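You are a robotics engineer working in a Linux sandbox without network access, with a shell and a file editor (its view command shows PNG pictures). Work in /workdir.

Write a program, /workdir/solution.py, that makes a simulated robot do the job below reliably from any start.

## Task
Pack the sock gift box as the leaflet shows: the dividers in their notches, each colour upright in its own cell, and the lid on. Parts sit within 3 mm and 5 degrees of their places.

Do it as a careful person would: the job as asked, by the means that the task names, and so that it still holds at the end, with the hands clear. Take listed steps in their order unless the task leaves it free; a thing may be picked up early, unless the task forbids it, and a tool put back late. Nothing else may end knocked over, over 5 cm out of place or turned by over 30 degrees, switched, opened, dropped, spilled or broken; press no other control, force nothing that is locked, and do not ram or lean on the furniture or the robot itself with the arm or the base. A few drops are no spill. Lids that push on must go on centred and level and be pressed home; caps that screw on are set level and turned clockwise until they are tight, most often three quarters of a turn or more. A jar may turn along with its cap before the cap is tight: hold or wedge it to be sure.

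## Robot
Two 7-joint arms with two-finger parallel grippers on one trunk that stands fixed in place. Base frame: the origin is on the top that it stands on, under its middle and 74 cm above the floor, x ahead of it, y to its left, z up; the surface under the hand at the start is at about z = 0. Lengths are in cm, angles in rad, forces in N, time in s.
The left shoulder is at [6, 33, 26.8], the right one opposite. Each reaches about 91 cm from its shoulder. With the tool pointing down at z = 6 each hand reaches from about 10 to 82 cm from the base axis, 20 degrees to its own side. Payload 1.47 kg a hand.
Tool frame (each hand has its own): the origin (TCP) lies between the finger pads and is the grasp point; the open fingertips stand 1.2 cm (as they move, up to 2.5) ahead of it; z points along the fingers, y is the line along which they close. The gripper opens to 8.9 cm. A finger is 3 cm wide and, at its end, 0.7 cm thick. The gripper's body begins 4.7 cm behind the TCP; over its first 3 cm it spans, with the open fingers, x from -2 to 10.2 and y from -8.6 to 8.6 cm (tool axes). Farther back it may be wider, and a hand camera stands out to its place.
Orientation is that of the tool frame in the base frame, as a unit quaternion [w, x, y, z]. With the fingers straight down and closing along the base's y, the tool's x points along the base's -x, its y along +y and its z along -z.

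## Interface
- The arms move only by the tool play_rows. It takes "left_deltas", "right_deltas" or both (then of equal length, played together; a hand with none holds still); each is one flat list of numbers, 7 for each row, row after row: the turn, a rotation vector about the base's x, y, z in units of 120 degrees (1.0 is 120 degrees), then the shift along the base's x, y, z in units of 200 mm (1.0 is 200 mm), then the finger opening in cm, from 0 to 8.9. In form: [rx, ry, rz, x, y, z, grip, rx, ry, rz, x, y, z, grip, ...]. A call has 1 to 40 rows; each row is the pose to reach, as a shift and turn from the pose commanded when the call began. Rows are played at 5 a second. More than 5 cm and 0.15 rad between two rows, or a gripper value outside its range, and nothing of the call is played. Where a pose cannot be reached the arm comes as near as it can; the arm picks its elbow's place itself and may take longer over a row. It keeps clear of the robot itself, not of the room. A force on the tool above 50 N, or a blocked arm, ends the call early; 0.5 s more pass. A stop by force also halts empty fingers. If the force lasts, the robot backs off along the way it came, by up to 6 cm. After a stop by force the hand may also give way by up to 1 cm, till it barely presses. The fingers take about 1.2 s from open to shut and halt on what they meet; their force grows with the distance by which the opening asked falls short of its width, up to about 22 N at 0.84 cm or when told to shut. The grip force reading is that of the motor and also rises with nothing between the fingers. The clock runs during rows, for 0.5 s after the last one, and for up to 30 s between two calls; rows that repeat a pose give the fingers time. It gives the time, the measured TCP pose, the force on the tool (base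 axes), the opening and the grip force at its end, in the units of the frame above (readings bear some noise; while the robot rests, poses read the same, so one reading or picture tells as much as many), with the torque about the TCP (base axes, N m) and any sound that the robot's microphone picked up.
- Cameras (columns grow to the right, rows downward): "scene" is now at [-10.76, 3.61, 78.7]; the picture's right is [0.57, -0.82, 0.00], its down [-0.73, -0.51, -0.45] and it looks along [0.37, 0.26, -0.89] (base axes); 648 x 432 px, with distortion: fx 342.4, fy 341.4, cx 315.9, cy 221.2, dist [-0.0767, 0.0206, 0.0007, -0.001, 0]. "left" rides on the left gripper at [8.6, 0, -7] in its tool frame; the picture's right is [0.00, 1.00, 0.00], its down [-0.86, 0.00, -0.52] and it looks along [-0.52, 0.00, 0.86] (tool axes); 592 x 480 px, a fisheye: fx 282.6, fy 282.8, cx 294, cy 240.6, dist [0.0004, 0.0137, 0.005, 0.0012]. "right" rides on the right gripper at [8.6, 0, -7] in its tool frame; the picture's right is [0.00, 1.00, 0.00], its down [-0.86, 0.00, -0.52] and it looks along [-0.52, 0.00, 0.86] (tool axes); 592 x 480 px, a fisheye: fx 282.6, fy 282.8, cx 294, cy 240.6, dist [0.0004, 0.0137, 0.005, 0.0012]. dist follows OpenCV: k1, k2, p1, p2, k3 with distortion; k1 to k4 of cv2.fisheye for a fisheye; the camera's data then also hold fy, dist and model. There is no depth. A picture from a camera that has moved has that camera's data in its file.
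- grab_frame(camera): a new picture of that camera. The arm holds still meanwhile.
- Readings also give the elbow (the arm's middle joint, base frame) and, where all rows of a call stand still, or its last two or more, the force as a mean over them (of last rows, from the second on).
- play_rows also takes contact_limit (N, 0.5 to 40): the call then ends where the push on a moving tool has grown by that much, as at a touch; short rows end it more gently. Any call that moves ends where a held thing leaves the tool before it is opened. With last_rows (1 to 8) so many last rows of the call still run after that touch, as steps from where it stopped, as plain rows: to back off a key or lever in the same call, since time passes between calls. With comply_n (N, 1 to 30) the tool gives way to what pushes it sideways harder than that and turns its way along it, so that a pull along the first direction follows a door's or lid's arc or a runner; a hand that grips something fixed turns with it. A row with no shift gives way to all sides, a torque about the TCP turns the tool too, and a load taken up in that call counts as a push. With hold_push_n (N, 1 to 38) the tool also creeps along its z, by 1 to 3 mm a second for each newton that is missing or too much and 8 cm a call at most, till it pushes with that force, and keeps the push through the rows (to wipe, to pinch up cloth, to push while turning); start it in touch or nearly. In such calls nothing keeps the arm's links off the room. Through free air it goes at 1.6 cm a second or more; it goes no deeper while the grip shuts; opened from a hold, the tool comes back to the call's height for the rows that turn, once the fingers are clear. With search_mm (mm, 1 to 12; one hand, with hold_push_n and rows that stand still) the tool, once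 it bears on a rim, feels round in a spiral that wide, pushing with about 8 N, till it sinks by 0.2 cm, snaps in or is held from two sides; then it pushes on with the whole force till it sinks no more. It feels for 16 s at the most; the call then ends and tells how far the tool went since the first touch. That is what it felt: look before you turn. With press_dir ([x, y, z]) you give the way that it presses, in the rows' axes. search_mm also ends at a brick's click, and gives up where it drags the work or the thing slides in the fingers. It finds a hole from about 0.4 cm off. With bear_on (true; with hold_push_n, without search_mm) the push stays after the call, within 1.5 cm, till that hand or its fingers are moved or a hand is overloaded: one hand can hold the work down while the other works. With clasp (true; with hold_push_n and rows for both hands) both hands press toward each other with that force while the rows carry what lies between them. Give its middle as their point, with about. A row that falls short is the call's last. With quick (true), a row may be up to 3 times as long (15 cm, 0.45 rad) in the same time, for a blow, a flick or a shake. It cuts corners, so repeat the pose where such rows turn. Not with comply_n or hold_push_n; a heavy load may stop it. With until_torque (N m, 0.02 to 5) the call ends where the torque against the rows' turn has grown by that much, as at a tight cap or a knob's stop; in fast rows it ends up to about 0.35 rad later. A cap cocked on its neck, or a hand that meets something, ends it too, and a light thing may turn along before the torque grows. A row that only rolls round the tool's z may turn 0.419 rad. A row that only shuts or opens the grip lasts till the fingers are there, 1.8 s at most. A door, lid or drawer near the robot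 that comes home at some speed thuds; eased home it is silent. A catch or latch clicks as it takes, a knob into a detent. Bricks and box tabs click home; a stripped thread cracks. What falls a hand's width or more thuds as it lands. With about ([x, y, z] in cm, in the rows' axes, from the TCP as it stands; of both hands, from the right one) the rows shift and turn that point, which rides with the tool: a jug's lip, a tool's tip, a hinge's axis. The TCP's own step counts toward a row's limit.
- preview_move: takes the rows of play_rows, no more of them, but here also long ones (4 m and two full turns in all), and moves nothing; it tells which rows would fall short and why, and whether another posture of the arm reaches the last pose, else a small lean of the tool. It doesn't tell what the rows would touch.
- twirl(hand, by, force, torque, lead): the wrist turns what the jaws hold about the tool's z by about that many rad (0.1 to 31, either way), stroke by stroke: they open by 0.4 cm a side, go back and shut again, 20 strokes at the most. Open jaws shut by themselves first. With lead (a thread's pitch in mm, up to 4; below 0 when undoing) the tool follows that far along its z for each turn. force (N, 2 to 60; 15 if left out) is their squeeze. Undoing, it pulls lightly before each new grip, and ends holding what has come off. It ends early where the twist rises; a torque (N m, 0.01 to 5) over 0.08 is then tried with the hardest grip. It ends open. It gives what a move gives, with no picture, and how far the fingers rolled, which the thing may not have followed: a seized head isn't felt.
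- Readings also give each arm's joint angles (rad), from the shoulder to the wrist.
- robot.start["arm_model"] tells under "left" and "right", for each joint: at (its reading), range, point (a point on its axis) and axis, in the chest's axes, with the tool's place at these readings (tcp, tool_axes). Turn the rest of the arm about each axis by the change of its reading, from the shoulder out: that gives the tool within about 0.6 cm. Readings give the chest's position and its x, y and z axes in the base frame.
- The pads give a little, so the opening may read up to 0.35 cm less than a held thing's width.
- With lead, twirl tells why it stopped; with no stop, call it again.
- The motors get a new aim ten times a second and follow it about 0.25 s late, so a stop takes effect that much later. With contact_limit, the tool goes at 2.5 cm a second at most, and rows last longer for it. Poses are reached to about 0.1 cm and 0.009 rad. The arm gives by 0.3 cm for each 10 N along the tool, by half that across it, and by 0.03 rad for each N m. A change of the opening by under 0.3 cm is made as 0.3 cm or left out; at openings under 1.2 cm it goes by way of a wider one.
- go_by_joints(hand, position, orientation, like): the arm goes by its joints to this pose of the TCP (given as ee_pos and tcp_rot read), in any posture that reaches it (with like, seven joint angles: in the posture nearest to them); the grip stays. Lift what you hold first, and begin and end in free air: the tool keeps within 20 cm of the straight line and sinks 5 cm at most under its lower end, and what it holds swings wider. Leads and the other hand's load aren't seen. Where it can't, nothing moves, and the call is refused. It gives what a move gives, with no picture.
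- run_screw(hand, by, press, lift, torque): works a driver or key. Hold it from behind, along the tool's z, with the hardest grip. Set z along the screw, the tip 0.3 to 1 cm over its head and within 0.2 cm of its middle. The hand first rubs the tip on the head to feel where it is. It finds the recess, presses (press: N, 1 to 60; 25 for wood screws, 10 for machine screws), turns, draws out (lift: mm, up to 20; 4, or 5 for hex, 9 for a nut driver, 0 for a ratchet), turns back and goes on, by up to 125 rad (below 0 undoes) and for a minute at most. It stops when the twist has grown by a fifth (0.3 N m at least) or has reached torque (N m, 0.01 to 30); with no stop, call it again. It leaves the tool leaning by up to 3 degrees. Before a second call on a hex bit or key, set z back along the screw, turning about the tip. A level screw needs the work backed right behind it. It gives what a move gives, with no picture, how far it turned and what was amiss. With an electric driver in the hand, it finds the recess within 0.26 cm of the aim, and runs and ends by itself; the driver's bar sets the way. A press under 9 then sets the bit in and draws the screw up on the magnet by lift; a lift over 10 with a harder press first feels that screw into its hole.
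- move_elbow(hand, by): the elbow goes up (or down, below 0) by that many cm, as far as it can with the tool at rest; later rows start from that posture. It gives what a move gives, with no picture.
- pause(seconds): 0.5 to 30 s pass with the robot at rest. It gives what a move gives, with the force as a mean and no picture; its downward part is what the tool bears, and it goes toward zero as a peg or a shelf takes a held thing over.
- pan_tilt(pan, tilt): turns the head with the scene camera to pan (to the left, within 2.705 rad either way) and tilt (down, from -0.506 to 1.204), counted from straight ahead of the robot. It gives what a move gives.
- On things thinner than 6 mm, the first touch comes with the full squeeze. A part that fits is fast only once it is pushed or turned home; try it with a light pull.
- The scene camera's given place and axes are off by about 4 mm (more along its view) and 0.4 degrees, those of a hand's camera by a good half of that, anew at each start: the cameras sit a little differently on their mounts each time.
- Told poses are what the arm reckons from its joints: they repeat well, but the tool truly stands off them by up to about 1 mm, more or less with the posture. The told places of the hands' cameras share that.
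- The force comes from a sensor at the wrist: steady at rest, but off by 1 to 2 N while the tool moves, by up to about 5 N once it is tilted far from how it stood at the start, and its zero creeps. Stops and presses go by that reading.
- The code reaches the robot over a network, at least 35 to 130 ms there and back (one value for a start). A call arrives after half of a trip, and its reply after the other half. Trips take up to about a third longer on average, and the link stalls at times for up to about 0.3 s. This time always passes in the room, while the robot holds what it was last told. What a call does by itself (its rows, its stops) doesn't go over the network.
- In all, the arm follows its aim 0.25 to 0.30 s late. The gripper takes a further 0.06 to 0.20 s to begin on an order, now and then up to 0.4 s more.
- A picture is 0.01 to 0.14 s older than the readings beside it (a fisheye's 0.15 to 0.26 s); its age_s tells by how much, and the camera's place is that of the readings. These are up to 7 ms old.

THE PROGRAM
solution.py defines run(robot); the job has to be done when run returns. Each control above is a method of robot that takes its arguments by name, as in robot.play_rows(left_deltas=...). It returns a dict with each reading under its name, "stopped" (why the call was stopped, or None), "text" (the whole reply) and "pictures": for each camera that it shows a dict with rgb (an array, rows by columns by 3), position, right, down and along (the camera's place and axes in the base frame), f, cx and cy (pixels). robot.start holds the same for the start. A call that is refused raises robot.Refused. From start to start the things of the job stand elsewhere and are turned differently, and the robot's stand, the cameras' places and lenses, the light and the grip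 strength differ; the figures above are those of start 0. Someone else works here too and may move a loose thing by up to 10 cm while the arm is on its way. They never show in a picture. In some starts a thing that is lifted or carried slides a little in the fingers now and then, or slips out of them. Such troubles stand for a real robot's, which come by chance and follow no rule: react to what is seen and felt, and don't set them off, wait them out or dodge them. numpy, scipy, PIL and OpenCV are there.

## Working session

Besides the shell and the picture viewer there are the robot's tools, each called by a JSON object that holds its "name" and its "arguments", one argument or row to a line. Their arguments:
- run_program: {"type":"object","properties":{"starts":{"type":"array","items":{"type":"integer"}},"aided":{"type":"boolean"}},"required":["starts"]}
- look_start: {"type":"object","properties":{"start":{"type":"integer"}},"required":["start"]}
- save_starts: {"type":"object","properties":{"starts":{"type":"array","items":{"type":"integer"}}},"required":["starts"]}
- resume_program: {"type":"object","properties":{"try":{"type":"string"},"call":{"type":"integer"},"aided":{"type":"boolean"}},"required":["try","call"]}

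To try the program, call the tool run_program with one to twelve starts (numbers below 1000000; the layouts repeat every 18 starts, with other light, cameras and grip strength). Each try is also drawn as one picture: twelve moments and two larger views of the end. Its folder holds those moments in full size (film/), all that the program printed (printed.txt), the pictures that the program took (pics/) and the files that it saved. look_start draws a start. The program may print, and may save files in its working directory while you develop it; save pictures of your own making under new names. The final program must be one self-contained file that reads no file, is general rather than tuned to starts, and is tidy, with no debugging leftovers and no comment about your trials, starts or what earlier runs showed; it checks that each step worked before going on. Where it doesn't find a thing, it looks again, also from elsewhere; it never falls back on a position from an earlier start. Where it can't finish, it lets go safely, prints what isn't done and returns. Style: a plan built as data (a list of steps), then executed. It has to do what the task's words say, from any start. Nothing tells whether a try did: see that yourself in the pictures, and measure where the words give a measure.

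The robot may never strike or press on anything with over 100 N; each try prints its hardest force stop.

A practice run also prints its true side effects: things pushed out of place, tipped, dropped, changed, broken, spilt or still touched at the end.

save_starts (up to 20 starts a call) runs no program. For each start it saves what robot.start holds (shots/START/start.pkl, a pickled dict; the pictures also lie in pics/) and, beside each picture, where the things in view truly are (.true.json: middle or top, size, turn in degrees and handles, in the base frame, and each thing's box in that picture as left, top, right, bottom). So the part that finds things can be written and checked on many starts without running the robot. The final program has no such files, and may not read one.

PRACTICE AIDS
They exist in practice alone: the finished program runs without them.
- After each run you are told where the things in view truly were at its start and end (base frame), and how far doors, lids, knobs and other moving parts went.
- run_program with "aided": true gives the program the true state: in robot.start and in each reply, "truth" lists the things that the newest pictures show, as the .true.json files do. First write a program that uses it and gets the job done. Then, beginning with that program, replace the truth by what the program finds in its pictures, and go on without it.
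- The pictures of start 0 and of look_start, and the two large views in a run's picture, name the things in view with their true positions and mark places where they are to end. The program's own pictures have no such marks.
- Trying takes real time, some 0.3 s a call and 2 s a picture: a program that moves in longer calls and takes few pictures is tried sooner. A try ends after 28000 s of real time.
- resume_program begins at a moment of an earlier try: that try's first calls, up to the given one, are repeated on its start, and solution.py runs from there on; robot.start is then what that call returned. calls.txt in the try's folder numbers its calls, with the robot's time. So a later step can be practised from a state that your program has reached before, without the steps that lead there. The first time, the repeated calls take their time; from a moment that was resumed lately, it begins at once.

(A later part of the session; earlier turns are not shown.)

{"name": "run_program", "arguments": {
  "starts": [72,74,76,80,82,85,86,87],
  "aided": true
}}

```text
start 72: the program ran to its end; ended at 1399 s after 706 calls; force stops 0; side effects: none; picture: runs/039_start72/film.png
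truly, at the start (base frame, cm): sock box middle [24.7, 30.0, 2.2], turned -92.0 degrees; long divider middle [22.4, 62.0, 3.1], turned -57.0 degrees; short divider middle [13.9, 56.4, 3.1], turned -57.0 degrees; short divider middle [16.7, 58.3, 3.1], turned -57.0 degrees; short divider middle [19.6, 60.1, 3.1], turned -57.0 degrees; red sock roll middle [33.8, -7.6, 3.1], turned -63.0 degrees; orange sock roll middle [18.1, -6.3, 3.1], turned -25.0 degrees; yellow sock roll middle [38.0, 1.1, 3.1], turned 19.0 degrees; green sock roll middle [11.6, 21.7, 3.1], turned 77.0 degrees; white sock roll middle [26.2, 11.9, 3.1], turned 93.0 degrees; blue sock roll middle [39.0, 12.3, 3.1], turned 144.0 degrees; pink sock roll middle [16.8, 4.1, 3.1], turned 166.0 degrees; purple sock roll middle [25.2, 3.9, 3.1], turned -109.0 degrees; sock box lid middle [40.7, 31.1, 3.2], turned -89.0 degrees; slotted block middle [18.1, 59.2, 1.2], turned -57.0 degrees; taped stock carton middle [58.0, -21.0, 6.5], turned -88.0 degrees
truly, at the end (base frame, cm): sock box middle [23.6, 29.7, 2.2], turned -93.0 degrees; long divider middle [23.7, 29.7, 2.3], turned -93.0 degrees; short divider middle [23.9, 35.5, 2.3], turned 177.0 degrees; short divider middle [23.7, 29.8, 2.3], turned 177.0 degrees; short divider middle [23.4, 24.0, 2.3], turned 177.0 degrees; red sock roll middle [26.9, 38.2, 3.5], turned -40.0 degrees; orange sock roll middle [26.7, 32.5, 3.5], turned -12.0 degrees; yellow sock roll middle [26.4, 26.7, 3.5], turned 46.0 degrees; green sock roll middle [26.1, 20.9, 3.5], turned -141.0 degrees; white sock roll middle [21.1, 38.5, 3.5], turned 166.0 degrees; blue sock roll middle [20.9, 32.8, 3.5], turned 172.0 degrees; pink sock roll middle [20.6, 27.0, 3.5],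 turned 145.0 degrees; purple sock roll middle [20.2, 21.2, 3.5], turned -107.0 degrees; sock box lid middle [23.7, 29.7, 6.2], turned -93.0 degrees; slotted block middle [18.0, 59.1, 1.2], turned -56.0 degrees; taped stock carton middle [58.0, -21.0, 6.5], turned -88.0 degrees
The box is packed and closed.
cpu 85

start 74: the program ran to its end; ended at 2121 s after 1025 calls; force stops 0; side effects: none; picture: runs/039_start74/film.png
truly, at the start (base frame, cm): sock box middle [22.9, 26.6, 2.2], turned -79.0 degrees; long divider middle [37.7, 56.5, 3.1], turned -90.0 degrees; short divider middle [27.5, 56.5, 3.1], turned -90.0 degrees; short divider middle [30.9, 56.5, 3.1], turned -90.0 degrees; short divider middle [34.3, 56.5, 3.1], turned -90.0 degrees; red sock roll middle [39.7, -10.8, 3.1], turned -105.0 degrees; orange sock roll middle [25.5, -13.0, 3.1], turned -80.0 degrees; yellow sock roll middle [40.3, -2.3, 3.1], turned 14.0 degrees; green sock roll middle [16.9, 8.9, 3.1], turned 74.0 degrees; white sock roll middle [30.4, 7.5, 3.1], turned 98.0 degrees; blue sock roll middle [38.8, 6.5, 3.1], turned 161.0 degrees; pink sock roll middle [11.8, -1.3, 3.1], turned -153.0 degrees; purple sock roll middle [23.6, -4.4, 3.1], turned -151.0 degrees; sock box lid middle [42.3, 26.2, 3.2], turned -93.0 degrees; leaflet middle [62.4, 25.0, 13.3], turned -90.0 degrees; taped stock carton middle [58.0, -26.0, 6.5], turned -88.0 degrees
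truly, at the end (base frame, cm): sock box middle [24.2, 26.9, 2.2], turned -79.0 degrees; long divider middle [24.2, 26.9, 2.3], turned -79.0 degrees; short divider middle [23.1, 32.6, 2.3], turned -169.0 degrees; short divider middle [24.2, 26.9, 2.3], turned -169.0 degrees; short divider middle [25.4, 21.2, 2.3], turned 11.0 degrees; red sock roll middle [25.4, 36.0, 3.5], turned 127.0 degrees; orange sock roll middle [26.5, 30.3, 3.5], turned -54.0 degrees; yellow sock roll middle [27.6, 24.7, 3.5], turned 41.0 degrees; green sock roll middle [28.7, 18.9, 3.5], turned 70.0 degrees; white sock roll middle [19.7, 34.9, 3.5], turned 164.0 degrees; blue sock roll middle [20.8, 29.3, 3.5], turned 131.0 degrees; pink sock roll middle [22.0, 23.6, 3.5], turned 173.0 degrees; purple sock roll middle [23.1, 17.9, 3.5], turned -140.0 degrees; sock box lid middle [24.2, 26.8, 6.2], turned -79.0 degrees; slotted block middle [32.6, 56.5, 1.2], turned -90.0 degrees; taped stock carton middle [58.0, -26.0, 6.5], turned -88.0 degrees
The box is packed and closed.
cpu 176

start 76: the program ran to its end; ended at 1151 s after 498 calls; force stops 0; side effects: none; picture: runs/039_start76/film.png
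truly, at the start (base frame, cm): sock box middle [25.5, 20.0, 2.2], turned -90.0 degrees; long divider middle [23.4, 45.3, 3.1], turned -72.0 degrees; short divider middle [13.7, 42.2, 3.1], turned -72.0 degrees; short divider middle [17.0, 43.2, 3.1], turned -72.0 degrees; short divider middle [20.2, 44.3, 3.1], turned -72.0 degrees; red sock roll middle [30.4, -15.7, 3.1], turned -75.0 degrees; orange sock roll middle [21.1, -14.2, 3.1], turned -61.0 degrees; yellow sock roll middle [45.9, -3.4, 3.1], turned -8.0 degrees; green sock roll middle [11.8, 1.7, 3.1], turned 17.0 degrees; white sock roll middle [26.4, 2.1, 3.1], turned 125.0 degrees; blue sock roll middle [44.6, 8.3, 3.1], turned 142.0 degrees; pink sock roll middle [21.8, -5.9, 3.1], turned -171.0 degrees; purple sock roll middle [35.1, -8.0, 3.1], turned -114.0 degrees; sock box lid middle [42.2, 27.2, 3.2], turned -97.0 degrees; leaflet middle [62.6, 16.7, 13.3], turned -90.0 degrees; slotted block middle [18.6, 43.7, 1.2], turned -72.0 degrees
truly, at the end (base frame, cm): sock box middle [24.5, 19.7, 2.2], turned -90.0 degrees; long divider middle [24.6, 19.7, 2.3], turned -90.0 degrees; short divider middle [24.5, 19.7, 2.3], turned -180.0 degrees; short divider middle [24.6, 25.5, 2.3], turned -180.0 degrees; short divider middle [24.6, 13.9, 2.3], turned -179.0 degrees; red sock roll middle [27.4, 28.5, 3.5], turned -44.0 degrees; orange sock roll middle [27.5, 22.6, 3.5], turned -46.0 degrees; yellow sock roll middle [27.6, 16.6, 3.5], turned -62.0 degrees; green sock roll middle [27.6, 11.1, 3.5], turned -43.0 degrees; white sock roll middle [21.6, 22.4, 3.5], turned -93.0 degrees; blue sock roll middle [44.6, 8.3, 3.1], turned 142.0 degrees; pink sock roll middle [21.8, -5.9, 3.1], turned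 -171.0 degrees; purple sock roll middle [35.1, -8.0, 3.1], turned -114.0 degrees; sock box lid middle [42.2, 27.2, 3.2], turned -97.0 degrees; slotted block middle [18.6, 43.7, 1.2], turned -72.0 degrees; taped stock carton middle [58.0, -31.0, 6.5], turned -88.0 degrees
Stopped: the white roll is not where it was. Not done: stand the white roll in its cell; stand the blue roll in its cell; stand the pink roll in its cell; stand the purple roll in its cell; check all rolls once more; put the lid on; take the hands clear.
cpu 75

start 80: the program ran to its end; ended at 1390 s after 686 calls; force stops 0; side effects: none; picture: runs/039_start80/film.png
truly, at the start (base frame, cm): sock box middle [25.2, 23.9, 2.2], turned -90.0 degrees; long divider middle [24.5, 52.2, 3.1], turned -111.0 degrees; short divider middle [15.0, 55.8, 3.1], turned -111.0 degrees; short divider middle [18.2, 54.6, 3.1], turned -111.0 degrees; short divider middle [21.4, 53.4, 3.1], turned -111.0 degrees; red sock roll middle [36.5, -10.5, 3.1], turned -94.0 degrees; orange sock roll middle [17.3, -13.4, 3.1], turned -69.0 degrees; yellow sock roll middle [43.8, -1.4, 3.1], turned -4.0 degrees; green sock roll middle [11.9, 10.5, 3.1], turned 69.0 degrees; white sock roll middle [24.5, 6.5, 3.1], turned 94.0 degrees; blue sock roll middle [44.4, 12.5, 3.1], turned 119.0 degrees; pink sock roll middle [32.2, 6.7, 3.1], turned -173.0 degrees; purple sock roll middle [26.7, -4.9, 3.1], turned -97.0 degrees; sock box lid middle [40.9, 31.9, 3.2], turned -87.0 degrees; leaflet middle [60.6, 18.8, 13.3], turned -89.0 degrees; slotted block middle [19.8, 54.0, 1.2], turned -111.0 degrees
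truly, at the end (base frame, cm): sock box middle [24.2, 24.0, 2.2], turned -90.0 degrees; long divider middle [24.2, 24.0, 2.3], turned 90.0 degrees; short divider middle [24.2, 29.7, 2.3], turned 180.0 degrees; short divider middle [24.2, 24.0, 2.3], turned 180.0 degrees; short divider middle [24.2, 18.2, 2.3], turned 180.0 degrees; red sock roll middle [27.1, 32.6, 3.5], turned -80.0 degrees; orange sock roll middle [27.0, 26.8, 3.5], turned -128.0 degrees; yellow sock roll middle [27.0, 21.1, 3.5], turned 1.0 degrees; green sock roll middle [27.0, 15.2, 3.5], turned 96.0 degrees; white sock roll middle [21.3, 32.7, 3.5], turned 108.0 degrees; blue sock roll middle [21.3, 26.9, 3.5], turned 146.0 degrees; pink sock roll middle [21.2, 21.1, 3.5], turned -159.0 degrees; purple sock roll middle [21.2, 15.2, 3.5], turned -37.0 degrees; sock box lid middle [24.2, 23.9, 6.2], turned -90.0 degrees; slotted block middle [19.7, 54.0, 1.2], turned -111.0 degrees; taped stock carton middle [58.0, -26.0, 6.5], turned -88.0 degrees
The box is packed and closed.
cpu 79

start 82: the program ran to its end; ended at 1420 s after 667 calls; force stops 0; side effects: none; picture: runs/039_start82/film.png
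truly, at the start (base frame, cm): sock box middle [26.2, 20.3, 2.2], turned -98.0 degrees; long divider middle [37.6, 52.2, 3.1], turned -66.0 degrees; short divider middle [28.3, 48.0, 3.1], turned -66.0 degrees; short divider middle [31.4, 49.4, 3.1], turned -66.0 degrees; short divider middle [34.5, 50.8, 3.1], turned -66.0 degrees; red sock roll middle [33.5, -16.0, 3.1], turned -91.0 degrees; orange sock roll middle [12.4, -12.4, 3.1], turned -42.0 degrees; yellow sock roll middle [43.1, -8.2, 3.1], turned -1.0 degrees; green sock roll middle [10.4, 3.4, 3.1], turned 72.0 degrees; white sock roll middle [26.7, 1.9, 3.1], turned 95.0 degrees; blue sock roll middle [42.6, 2.5, 3.1], turned 173.0 degrees; pink sock roll middle [22.3, -5.3, 3.1], turned 167.0 degrees; purple sock roll middle [30.3, -6.9, 3.1], turned -138.0 degrees; sock box lid middle [42.6, 20.8, 3.2], turned -90.0 degrees; leaflet middle [61.3, 21.7, 13.3], turned -88.0 degrees; slotted block middle [33.0, 50.1, 1.2], turned -66.0 degrees
truly, at the end (base frame, cm): sock box middle [25.2, 20.0, 2.2], turned -98.0 degrees; long divider middle [25.3, 20.0, 2.3], turned -98.0 degrees; short divider middle [26.1, 25.8, 2.3], turned 172.0 degrees; short divider middle [25.3, 20.0, 2.3], turned 172.0 degrees; short divider middle [24.5, 14.3, 2.3], turned 172.0 degrees; red sock roll middle [29.3, 28.3, 3.5], turned -54.0 degrees; orange sock roll middle [28.5, 22.5, 3.5], turned 19.0 degrees; yellow sock roll middle [27.6, 16.7, 3.5], turned 37.0 degrees; green sock roll middle [26.9, 11.1, 3.5], turned 108.0 degrees; white sock roll middle [17.2, 2.2, 3.1], turned -54.0 degrees; blue sock roll middle [42.6, 2.5, 3.1], turned 173.0 degrees; pink sock roll middle [22.3, -5.3, 3.1], turned 167.0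 degrees; purple sock roll middle [30.3, -6.9, 3.1], turned -138.0 degrees; sock box lid middle [42.6, 20.8, 3.2], turned -90.0 degrees; taped stock carton middle [58.0, -31.0, 6.5], turned -88.0 degrees; slotted block middle [32.9, 50.1, 1.2], turned -66.0 degrees
Stopped: the white roll is not where it was. Not done: stand the white roll in its cell; stand the blue roll in its cell; stand the pink roll in its cell; stand the purple roll in its cell; check all rolls once more; put the lid on; take the hands clear.
cpu 118

start 85: the program ran to its end; ended at 1131 s after 548 calls; force stops 0; side effects: none; picture: runs/039_start85/film.png
truly, at the start (base frame, cm): sock box middle [25.5, 28.3, 2.2], turned -84.0 degrees; long divider middle [33.7, 56.6, 3.1], turned -84.0 degrees; short divider middle [23.5, 55.6, 3.1], turned -84.0 degrees; short divider middle [26.9, 55.9, 3.1], turned -84.0 degrees; short divider middle [30.3, 56.3, 3.1], turned -84.0 degrees; red sock roll middle [33.8, -10.5, 3.1], turned -83.0 degrees; orange sock roll middle [22.6, -9.6, 3.1], turned -13.0 degrees; yellow sock roll middle [41.2, -3.0, 3.1], turned 0.0 degrees; green sock roll middle [15.7, 5.6, 3.1], turned 81.0 degrees; white sock roll middle [26.4, 7.3, 3.1], turned 80.0 degrees; blue sock roll middle [40.1, 9.5, 3.1], turned 150.0 degrees; pink sock roll middle [18.7, -1.6, 3.1], turned 169.0 degrees; purple sock roll middle [32.9, -2.8, 3.1], turned -105.0 degrees; sock box lid middle [43.7, 28.2, 3.2], turned -90.0 degrees; slotted block middle [28.6, 56.1, 1.2], turned -84.0 degrees; leaflet middle [61.7, 25.1, 13.3], turned -91.0 degrees
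truly, at the end (base frame, cm): sock box middle [24.6, 27.9, 2.2], turned -84.0 degrees; long divider middle [24.6, 27.9, 2.3], turned -84.0 degrees; short divider middle [24.6, 27.9, 2.3], turned -174.0 degrees; short divider middle [24.0, 33.7, 2.3], turned -174.0 degrees; short divider middle [25.2, 22.1, 2.3], turned -174.0 degrees; red sock roll middle [26.6, 36.7, 3.5], turned -20.0 degrees; orange sock roll middle [27.1, 31.1, 3.5], turned 3.0 degrees; yellow sock roll middle [27.7, 25.3, 3.5], turned 37.0 degrees; green sock roll middle [28.4, 19.6, 3.5], turned 70.0 degrees; white sock roll middle [20.8, 36.3, 3.5], turned 145.0 degrees; blue sock roll middle [21.4, 30.6, 3.5], turned 171.0 degrees; pink sock roll middle [22.0, 24.8, 3.5], turned 175.0 degrees; purple sock roll middle [22.5, 19.0, 3.5], turned -73.0 degrees; sock box lid middle [24.6, 27.9, 6.2], turned -84.0 degrees; slotted block middle [28.5, 56.1, 1.2], turned -84.0 degrees; taped stock carton middle [58.0, -26.0, 6.5], turned -88.0 degrees
The box is packed and closed.
cpu 52

start 86: the program ran to its end; ended at 1152 s after 538 calls; force stops 0; side effects: none; picture: runs/039_start86/film.png
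truly, at the start (base frame, cm): sock box middle [26.9, 30.0, 2.2], turned -88.0 degrees; long divider middle [26.5, 55.2, 3.1], turned -125.0 degrees; short divider middle [18.1, 61.0, 3.1], turned -125.0 degrees; short divider middle [20.9, 59.1, 3.1], turned -125.0 degrees; short divider middle [23.7, 57.1, 3.1], turned -125.0 degrees; red sock roll middle [35.8, -5.3, 3.1], turned -70.0 degrees; orange sock roll middle [20.7, -6.8, 3.1], turned -54.0 degrees; yellow sock roll middle [46.9, 7.2, 3.1], turned -18.0 degrees; green sock roll middle [10.8, 20.2, 3.1], turned 36.0 degrees; white sock roll middle [24.3, 11.3, 3.1], turned 95.0 degrees; blue sock roll middle [39.0, 8.6, 3.1], turned 137.0 degrees; pink sock roll middle [10.7, 3.8, 3.1], turned -174.0 degrees; purple sock roll middle [22.2, 4.3, 3.1], turned -84.0 degrees; sock box lid middle [42.5, 32.0, 3.2], turned -90.0 degrees; slotted block middle [22.3, 58.1, 1.2], turned -125.0 degrees; taped stock carton middle [58.0, -21.0, 6.5], turned -88.0 degrees
truly, at the end (base frame, cm): sock box middle [25.5, 29.6, 2.2], turned -88.0 degrees; long divider middle [25.5, 29.6, 2.3], turned 92.0 degrees; short divider middle [25.4, 35.5, 2.3], turned -178.0 degrees; short divider middle [25.6, 29.7, 2.3], turned -178.0 degrees; short divider middle [25.7, 23.8, 2.3], turned -178.0 degrees; red sock roll middle [28.2, 38.4, 3.5], turned -38.0 degrees; orange sock roll middle [28.3, 32.6, 3.5], turned -51.0 degrees; yellow sock roll middle [28.5, 26.8, 3.5], turned 44.0 degrees; green sock roll middle [28.7, 21.0, 3.5], turned 81.0 degrees; white sock roll middle [27.2, 11.0, 3.1], turned -50.0 degrees; blue sock roll middle [39.0, 8.6, 3.1], turned 137.0 degrees; pink sock roll middle [10.7, 3.8, 3.1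], turned -174.0 degrees; purple sock roll middle [22.2, 4.3, 3.1], turned -84.0 degrees; sock box lid middle [42.5, 32.0, 3.2], turned -90.0 degrees; slotted block middle [22.3, 58.0, 1.2], turned -124.0 degrees; taped stock carton middle [58.0, -21.0, 6.5], turned -88.0 degrees
Stopped: the white roll is not where it was. Not done: stand the white roll in its cell; stand the blue roll in its cell; stand the pink roll in its cell; stand the purple roll in its cell; check all rolls once more; put the lid on; take the hands clear.
cpu 74

start 87: the program ran to its end; ended at 1473 s after 723 calls; force stops 0; side effects: none; picture: runs/039_start87/film.png
truly, at the start (base frame, cm): sock box middle [23.7, 19.5, 2.2], turned -86.0 degrees; long divider middle [21.2, 46.4, 3.1], turned -98.0 degrees; short divider middle [11.1, 47.9, 3.1], turned -98.0 degrees; short divider middle [14.5, 47.4, 3.1], turned -98.0 degrees; short divider middle [17.8, 46.9, 3.1], turned -98.0 degrees; red sock roll middle [33.9, -14.6, 3.1], turned -61.0 degrees; orange sock roll middle [8.2, -5.9, 3.1], turned -19.0 degrees; yellow sock roll middle [38.2, -6.6, 3.1], turned 3.0 degrees; green sock roll middle [21.4, 1.6, 3.1], turned 57.0 degrees; white sock roll middle [29.7, 2.5, 3.1], turned 95.0 degrees; blue sock roll middle [38.6, 6.0, 3.1], turned 166.0 degrees; pink sock roll middle [22.1, -10.2, 3.1], turned -175.0 degrees; purple sock roll middle [30.3, -6.0, 3.1], turned -116.0 degrees; sock box lid middle [41.0, 23.2, 3.2], turned -90.0 degrees; leaflet middle [61.3, 20.2, 13.3], turned -89.0 degrees; taped stock carton middle [58.0, -31.0, 6.5], turned -88.0 degrees
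truly, at the end (base frame, cm): sock box middle [23.0, 20.1, 2.2], turned -85.0 degrees; long divider middle [23.0, 20.1, 2.3], turned -85.0 degrees; short divider middle [22.5, 25.9, 2.3], turned -175.0 degrees; short divider middle [23.5, 14.3, 2.3], turned -175.0 degrees; short divider middle [22.9, 20.1, 2.3], turned -175.0 degrees; red sock roll middle [25.2, 28.9, 3.5], turned -70.0 degrees; orange sock roll middle [25.7, 23.3, 3.5], turned -36.0 degrees; yellow sock roll middle [26.1, 17.5, 3.5], turned 114.0 degrees; green sock roll middle [26.6, 11.7, 3.5], turned 47.0 degrees; white sock roll middle [19.4, 28.6, 3.5], turned 116.0 degrees; blue sock roll middle [19.8, 22.8, 3.5], turned -21.0 degrees; pink sock roll middle [20.4, 16.9, 3.5], turned -155.0 degrees; purple sock roll middle [20.8, 11.3, 3.5], turned -96.0 degrees; sock box lid middle [23.0, 20.1, 6.2], turned -86.0 degrees; slotted block middle [16.3, 47.1, 1.2], turned -98.0 degrees; taped stock carton middle [58.0, -31.0, 6.5], turned -88.0 degrees
The box is packed and closed.
cpu 102
```

```bash
cd /workdir && ls && wc -l src/*.py && cat final.py && cat build.sh && ls runs 2>/dev/null | tail -5
```

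```text
build.sh
dev
final.py
final_v1.py
out
pics
runs
shots
solution.py
src
src_v1
src_v2
src_v3
src_v4
src_v5
src_v6
src_v7
src_v8
src_v9
start0
  247 src/a_core.py
  168 src/b_fit.py
  518 src/c_parts.py
  163 src/d_arm.py
  683 src/e_pack.py
   57 src/z_dev.py
 1836 total
# builds the final solution.py: sources without the development notes
import re,ast,sys
src=''.join(open(f'src/{n}.py').read() for n in 'a_core b_fit c_parts d_arm e_pack'.split())
out=[l for l in src.split('\n') if not re.match(r'\s*(if .*: )?note[(.]',l)]
text='\n'.join(out); ast.parse(text); assert not re.search(r'\bnote[(.]',text)
open(sys.argv[1] if len(sys.argv)>1 else 'solution.py','w').write(text); print(len(out),'lines; longest',max(map(len,out)))
cat src/a_core.py src/b_fit.py src/c_parts.py src/d_arm.py src/e_pack.py $1 src/z_dev.py > solution.py
039_start80
039_start82
039_start85
039_start86
039_start87
```

```bash
cd /workdir && cat src/a_core.py src/b_fit.py
```

```text
"""Packs the sock gift box as its leaflet shows: the long divider, the three short ones, eight rolls by colour, and the lid.

Every part is found in the pictures and measured again just before it is gripped. Over the box it is measured in the
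hand, together with the box, then lowered by touch, and checked in its seat. A step that fails looks afresh and tries
again; a part that has slipped is sought from several sides and stood up from hand to hand.

Lengths are in cm, angles in rad, and poses are 4 x 4 matrices in the base frame."""

import itertools

import cv2
import numpy as np
from scipy.ndimage import uniform_filter
from scipy.signal import detrend
from scipy.spatial.transform import Rotation

# ---------------------------------------------------------------- geometry

X, Y, Z = np.eye(3)


def unit(v):
    return v / np.maximum(np.linalg.norm(v, axis=-1, keepdims=True), 1e-9)


def wrap(angle, period=2 * np.pi):
    return (angle + period / 2) % period - period / 2


def pose(shift=(0, 0, 0), turn=(0, 0, 0)):
    """A 4 x 4 pose from a shift and a rotation vector."""
    T = np.eye(4)
    T[:3, :3] = cv2.Rodrigues(np.array(turn, float))[0]
    T[:3, 3] = shift
    return T


def flat(x, y, z=0.0, yaw=0.0):
    return pose((x, y, z), (0, 0, yaw))


def inverse(T):
    return np.linalg.inv(T)


def place(T, points):
    return np.asarray(points, float) @ T[:3, :3].T + T[:3, 3]


def place_all(poses, points):
    """The points as each of many poses places them."""
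    return points @ poses[:, :3, :3].transpose(0, 2, 1) + poses[:, None, :3, 3]


def changed(T, frame, changes):
    """T shifted and turned in that frame by each row of `changes`."""
    steps = np.tile(np.eye(4), (len(changes), 1, 1))
    steps[:, :3, 3], steps[:, :3, :3] = changes[:, :3], Rotation.from_rotvec(changes[:, 3:]).as_matrix()
    return frame @ steps @ inverse(frame) @ T


def turn_of(T):
    return Rotation.from_matrix(T[:3, :3]).as_rotvec()


def yaw_of(T):
    return np.arctan2(T[1, 0], T[0, 0])


def tilt_of(T):
    """The angle between T's z axis and straight up."""
    return np.arccos(np.clip(T[2, 2], -1, 1))


def raised(T, by):
    return pose((0, 0, by)) @ T


def backed(T, by):
    return T @ pose((0, 0, -by))


def apart(A, B):
    """Distance (cm) and angle (rad) between two poses."""
    return np.linalg.norm(A[:3, 3] - B[:3, 3]), np.linalg.norm(turn_of(A @ inverse(B)))


def turned_alike(A, B):
    return (A[:3, :3] * B[:3, :3]).sum() > 1 + 2 * np.cos(0.4)


def between(A, B, share):
    change = inverse(A) @ B
    return A @ pose(share * change[:3, 3], share * turn_of(change))


def tool_down(x, y, z, heading=0.0, lean=0.0):
    """Fingers down; the hand camera looks along the heading, and the fingers lean that way."""
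    return flat(x, y, z, heading) @ pose(turn=(0, np.pi - lean, 0))


def level_grid(height, step, centre=(25, 20), half=(33, 56)):
    """Points of a level plane, by default over the table in front of the robot; rows run along x, columns along y."""
    xs, ys = (c + step * np.arange(-round(h / step), round(h / step) + 1) for c, h in zip(centre, half))
    return np.stack(np.meshgrid(xs, ys, [height], indexing="ij"), -1)[:, :, 0]


GROUND = level_grid(0, 1)


def on_map(values, points):
    """What a map laid out like GROUND holds under these points."""
    cells = np.int32(np.round(points[:, :2] - GROUND[0, 0, :2]))
    return values[tuple(np.clip(cells, 0, np.subtract(values.shape, 1)).T)]


# ------------------------------------------------------------ the hand (cm, tool frame)

WIDE = 8.9      # the widest opening
WRIST = 25.0    # how far the wrist lies behind the grasp point
CLEAR = 17.0    # at this height of the grasp point, the fingers pass over everything


def lattice(*axes):
    return np.array(list(itertools.product(*axes)), float)


def fingertip(opening):
    return 2.5 - 1.3 * (max(opening, 0) / WIDE) ** 2.5


def finger_pieces(opening):
    """Points on the convex pieces of both fingers: tip, shank and link."""
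    tip, inner, across = fingertip(opening), opening / 2, (-1.5, 0, 1.5)
    pieces = [lattice(across, (inner, inner + 0.7), (tip, tip - 0.9, tip - 1.7)),
              lattice(across, (inner, inner + 1.15), (tip - 1.7, tip - 3.3, tip - 5)),
              np.vstack([lattice(across, (inner + 0.3, inner + 1.9), [tip - 4.5]),
                         lattice(across, (inner + 0.3, max(5.5, inner + 4)), [-4.7])])]
    return [piece * [1, side, 1] for piece in pieces for side in (1, -1)]


HAND_BODY = np.vstack([lattice((-2, 2), (-8.6, -4, 0, 4, 8.6), (-4.7, -7.7)), lattice((6, 10.2), (-2.5, 2.5), (-4.7, -9)),
                       lattice((-4, 4), (-4, 4), (-10, -17, -WRIST))])


# ------------------------------------------------------------------ pictures


class Eye:
    """What is learnt about one camera: how it sits on its mount and how it shows the table."""

    def __init__(self):
        self.mount = np.zeros(6)
        self.table = None


class View:
    """One picture. Its colours are taken relative to the table's, which cancels light and colour cast."""

    def __init__(self, picture, eye, fingers=()):
        self.lens, self.eye, self.on_hand = picture, eye, picture["model"] == "fisheye"
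        self.told = np.eye(4)
        axes = np.array([picture["right"], picture["down"], picture["along"]], float).T
        self.told[:3, :3] = Rotation.from_matrix(axes).as_matrix()
        self.told[:3, 3] = picture["position"]
        raw = cv2.GaussianBlur(picture["rgb"].astype(np.float32), (0, 0), 0.6) + 1
        self.shows = self._unhidden(raw.shape[:2], fingers)
        self.rgb = raw / self._table_colour(raw)
        self.tone = self._tone(self.rgb)
        bright = np.log(self.rgb.sum(-1))
        self.relief = (bright - cv2.GaussianBlur(bright, (0, 0), 3)) * self.shows

    def _unhidden(self, shape, fingers):
        """1 where the picture shows the room, 0 where it shows the camera's own hand or the rim of its lens."""
        shows = np.ones(shape, np.float32)
        for piece in fingers:
            cv2.fillConvexPoly(shows, cv2.convexHull(np.int32(self.project(piece).round())), 0)
        if self.on_hand:
            rows, columns = np.indices(shape)
            shows[np.hypot(columns - self.lens["cx"], rows - self.lens["cy"]) > 1.08 * self.lens["f"]] = 0
            shows[rows > self.lens["cy"] + 0.6 * self.lens["f"]] = 0
        return cv2.erode(shows, np.ones((7, 7)), borderValue=0)

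    @staticmethod
    def _tone(rgb):
        """Log ratios red : green and green : blue, and log brightness."""
        r, g, b = np.moveaxis(np.log(rgb), -1, 0)
        return np.stack([r - g, g - b, (r + g + b) / 3], -1)

    def _table_colour(self, raw):
        eye = self.eye
        seen = self.at(raw, level_grid(0, 0.5, (28, 20), (26, 46))).reshape(-1, 3)
        seen = seen[seen.min(1) > 8]
        hue = self._tone(seen)[:, :2]
        if eye.table is None:
            browns = np.arange(0.12, 0.6, 0.02)
            count = cv2.GaussianBlur(np.histogram2d(*hue.T, bins=[browns, browns])[0], (0, 0), 1)
            commonest = browns[list(np.unravel_index(count.argmax(), count.shape))] + 0.01
            eye.table = np.median(seen[np.abs(hue - commonest).max(1) < 0.05], 0)
        bare = seen[np.abs(hue - self._tone(eye.table)[:2]).max(1) < 0.06]
        gain = np.median(bare.sum(1)) / eye.table.sum() if len(bare) > 200 else 1.0
        return (eye.table * gain).astype(np.float32)

    def camera(self, mount=None):
        mount = self.eye.mount if mount is None else mount
        return self.told @ pose(mount[:3], mount[3:])

    def position(self):
        return self.camera()[:3, 3]

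    def project(self, points, camera=None):
        camera = self.camera() if camera is None else camera
        x, y, z = np.moveaxis((points - camera[:3, 3]) @ camera[:3, :3], -1, 0)
        lens = self.lens
        k = lens["dist"]
        if lens["model"] == "fisheye":
            r = np.maximum(np.hypot(x, y), 1e-9)
            t = np.minimum(np.arctan2(r, z), 1.5)
            s = t * (1 + t ** 2 * (k[0] + t ** 2 * (k[1] + t ** 2 * (k[2] + t ** 2 * k[3])))) / r
            u, v = x * s, y * s
        else:
            a, b = x / np.maximum(z, 1e-3), y / np.maximum(z, 1e-3)
            r2 = np.minimum(a * a + b * b, 3.0)
            s = 1 + r2 * (k[0] + r2 * (k[1] + r2 * k[4]))
            u = a * s + 2 * k[2] * a * b + k[3] * (r2 + 2 * a * a)
            v = b * s + k[2] * (r2 + 2 * b * b) + 2 * k[3] * a * b
        return np.stack([lens["f"] * u + lens["cx"], lens["fy"] * v + lens["cy"]], -1)

    @staticmethod
    def sample(image, pixels):
        grid = np.clip(pixels, -9, 2000).astype(np.float32)
        grid = grid.reshape(-1, pixels.shape[-2], 2)
        out = cv2.remap(image, grid, None, cv2.INTER_LINEAR)
        return out.reshape(pixels.shape[:-1] + image.shape[2:])

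    def at(self, image, points):
        """The image's values where these points of the room show."""
        return self.sample(image, self.project(points))

    def from_above(self, image, height, step):
        """The image laid onto the level plane at that height."""
        return self.at(image, level_grid(height, step))

    def like(self, colour, strength=1):
        """How well each pixel matches a colour of that strength, from 0 to 1."""
        mean, spread = np.float32(TONES[colour]) * np.float32([strength, strength, 1])
        return self.shows * np.exp(-(((self.tone - mean) / spread) ** 2).sum(-1) ** 2 / 4)


# -------------------------------------------------- fitting outlines to pictures
# An outline is an array (n, 3, 3): points on edges, each with a neighbour along
# its edge and a neighbour just outside the face that the edge bounds.


def edge(a, b, outward, step=0.35):
    a, b = np.array(a, float), np.array(b, float)
    n = max(2, int(np.linalg.norm(b - a) / step))
    points = a + (np.arange(n)[:, None] + 0.5) / n * (b - a)
    return np.stack([points, points + 0.05 * unit(b - a), points + 0.05 * np.array(outward, float)], 1)


def strip(a, b, width, step=0.35):
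    """Both long edges of a level strip."""
    a, b = np.array(a, float), np.array(b, float)
    side = np.cross(Z, unit(b - a))
    return np.concatenate([edge(a + s * width / 2 * side, b + s * width / 2 * side, s * side, step) for s in (1, -1)])


def crosswise(outline):
    """Which points lie on edges that do not run along x."""
    return np.abs(outline[:, 1, 0] - outline[:, 0, 0]) < 0.01


class Evidence:
    """An outline in one picture. `model(x)` gives the outline in the base frame and the camera's pose
    for the unknowns x. The grey `field` falls across the edges, by `contrast` at least."""

    def __init__(self, view, field, model, contrast=0.12):
        self.view, self.field, self.model, self.contrast = view, field, model, contrast

    def seek(self, x, reach):
        """Looks for each edge within `reach` pixels of where x puts it."""
        at, along, out = np.moveaxis(self.view.project(*self.model(x)), 1, 0)
        along = unit(along - at)
        normal = along[:, ::-1] * [1, -1]
        self.normal = normal * np.where(((out - at) * normal).sum(1) < 0, -1, 1)[:, None]
        steps = np.arange(-reach - 1.5, reach + 1.6, 0.5)
        line = at[:, None] + steps[:, None] * self.normal[:, None]
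        values = sum(self.view.sample(self.field, line + s * along[:, None]) for s in (-1, 0, 1)) / 3
        fall, steps = values[:, :-4] - values[:, 4:], steps[2:-2]
        peak = (fall[:, 1:-1] >= fall[:, :-2]) & (fall[:, 1:-1] > fall[:, 2:])
        strength = peak * np.minimum(fall[:, 1:-1], 4 * self.contrast)
        best = (strength / (1 + (steps[1:-1] / reach) ** 2)).argmax(1) + 1
        before, top, after = (fall[np.arange(len(at)), best + d] for d in (-1, 0, 1))
        offset = steps[best] + 0.25 * np.clip((after - before) / np.maximum(2 * top - before - after, 1e-6), -1, 1)
        self.inside = self.view.sample(self.view.shows, at) > 0.5
        self.found = self.inside & (strength[np.arange(len(at)), best - 1] > self.contrast)
        self.marks = at + offset[:, None] * self.normal

    def misses(self, x):
        outline, camera = self.model(x)
        return ((self.view.project(outline[:, 0], camera) - self.marks) * self.normal).sum(1)

    def hits(self, x):
        return self.found & (np.abs(self.misses(x)) < 1.0)


def fit(evidence, spread, reaches=(7, 4, 2, 2), start=None):
    """The unknowns that lay all outlines onto their edges; `spread` is how far from zero each may well be."""
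    spread = np.array(spread, float)
    x = np.zeros(len(spread)) if start is None else np.array(start, float)
    for reach in reaches:
        for e in evidence:
            e.seek(x, reach)
        found = np.concatenate([e.found for e in evidence])
        misses = lambda x: np.concatenate([e.misses(x) for e in evidence])[found]
        r = misses(x)
        slope = np.stack([(misses(x + d) - r) / 1e-4 for d in 1e-4 * np.eye(len(x))], 1)
        step = np.zeros(len(x))
        for scale in reach * np.array([0.6, 0.4, 0.3, 0.25, 0.25]):
            weighted = slope.T / (1 + ((r + slope @ step) / scale) ** 2) ** 2
            step = -np.linalg.solve(weighted @ slope + np.diag(spread ** -2), weighted @ r + x / spread ** 2)
        x = x + step
    return x


def align(edges, views, guess, frame, spread, starts=((0,) * 6,), reach=9):
    """The pose near the guess that suits the pictures best, and how well they bear it out, from 0 to 1.

    The pose may shift and turn in `frame` by about `spread`. `edges(view, pose)` gives an outline and its field,
    which is searched within `reach` pixels."""
    free = np.flatnonzero(spread)
    basis, spread = np.eye(6)[free], np.array(spread)[free]

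    def moved(x):
        change = x @ basis
        return frame @ pose(change[:3], change[3:]) @ inverse(frame) @ guess

    def evidence_in(view, outline, field):
        return Evidence(view, field, lambda x: (place(moved(x), outline), view.camera()), 0.1)

    shown = [edges(view, guess) for view in views]
    evidence = [evidence_in(view, *both) for view, both in zip(views, shown)]
    across = np.concatenate([crosswise(outline) for outline, _ in shown])
    results = []
    for start in starts:
        x = fit(evidence[:1], spread, [r for r in (9, 5) if r <= reach], basis @ start)
        x = fit(evidence, spread, [r for r in (6, 4, 3, 2, 2) if r <= reach], x)
        hits, inside = np.concatenate([e.hits(x) for e in evidence]), np.concatenate([e.inside for e in evidence])
        sides, ends = (hits[m].sum() / max(inside[m].sum(), least) for m, least in ((~across, 20), (across, 8)))
        results.append((sides + ends / 2, moved(x), min(sides, 2.2 * ends) if across.any() else sides))
    return max(results, key=lambda result: result[0])[1:]


def sweep(score, guess, frame, spans, steps):
    """The best pose and its score, on a grid of shifts and turns in that frame and then on finer ones round the best."""
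    counts, steps = np.round(np.divide(spans, steps)), np.array(steps, float)
    for _ in range(3):
        poses = changed(guess, frame, lattice(*(step * np.arange(-n, n + 1) for n, step in zip(counts, steps))))
        scores = score(poses)
        guess, counts, steps = poses[scores.argmax()], np.minimum(counts, 3), steps / 2.5
    return guess, scores.max()


def evolve(score, poses):
    """The best pose and its score, found by scattering ever closer round the best of a crowd of poses."""
    chance = np.random.default_rng(0)
    for reach in np.tile(np.geomspace(0.8, 0.04, 12), 2):
        best = poses[np.argsort(score(poses))[-40:]]
        changes = chance.normal(size=(800, 6)) * chance.random((800, 6)) * reach * [2, 1, 1, 0.8, 0.25, 0.25]
        changes[:, 1] += changes[:, 3] * chance.choice([-1.9, 0, 1.9], 800)    # some roll round an edge
        poses = np.concatenate([best, np.repeat(best, 20, 0) @ changed(np.eye(4), np.eye(4), changes)])
    scores = score(poses)
    return poses[scores.argmax()], scores.max()


def search(layers, free, pattern, size, step, yaws):
    """The best match of a pattern in images laid out by View.from_above, as a pose on the table and a score.

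    Only what a map marks as `free` counts. `pattern(u, v)` gives, for each image, its weights at points of
    its own frame within `size` of its middle."""
    layers = [layer * cv2.resize(np.float32(free), layer.shape[::-1]) for layer in layers]
    gx, gy, _ = np.moveaxis(level_grid(0, step, (0, 0), (size, size)), -1, 0)
    places, matches = level_grid(0, step).reshape(-1, 3), []
    for yaw in yaws:
        c, s = np.cos(yaw), np.sin(yaw)
        score = sum(cv2.filter2D(np.float32(layer), -1, np.float32(kernel), borderType=cv2.BORDER_CONSTANT)
                    for layer, kernel in zip(layers, pattern(c * gx + s * gy, c * gy - s * gx)))
        matches.append((flat(*places[score.argmax()], yaw), score.max()))
    return max(matches, key=lambda match: match[1])


def share(mask):
    """Weights that take the mean over a mask."""
    return mask / max(mask.sum(), 1e-6)


def off_rectangle(u, v, half_u, half_v):
    """Distance outside a rectangle, negative inside."""
    du, dv = np.abs(u) - half_u, np.abs(v) - half_v
    return np.hypot(np.maximum(du, 0), np.maximum(dv, 0)) + np.minimum(np.maximum(du, dv), 0)


def likeness(samples, reference):
    """How closely each set of samples (points by channels) follows the reference, from 0 to 1."""
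    a, b = samples - samples.mean(-2, keepdims=True), unit(reference - reference.mean())
    return np.linalg.norm(b @ a, axis=-1) / np.sqrt((a * a).sum((-1, -2)) + 1e-6)


def thin_lines(view, field, height, step):
    """Where the field stands out in lines up to about 6 mm wide, seen from above."""
    fine = view.from_above(field, height, step / 3)
    lines = cv2.morphologyEx(fine, cv2.MORPH_TOPHAT, cv2.getStructuringElement(cv2.MORPH_ELLIPSE, (9, 9)))
    lines = cv2.dilate(np.clip(lines / 0.45, 0, 1), np.ones((3, 3)))
    return cv2.resize(lines, level_grid(height, step).shape[1::-1], interpolation=cv2.INTER_AREA)
```

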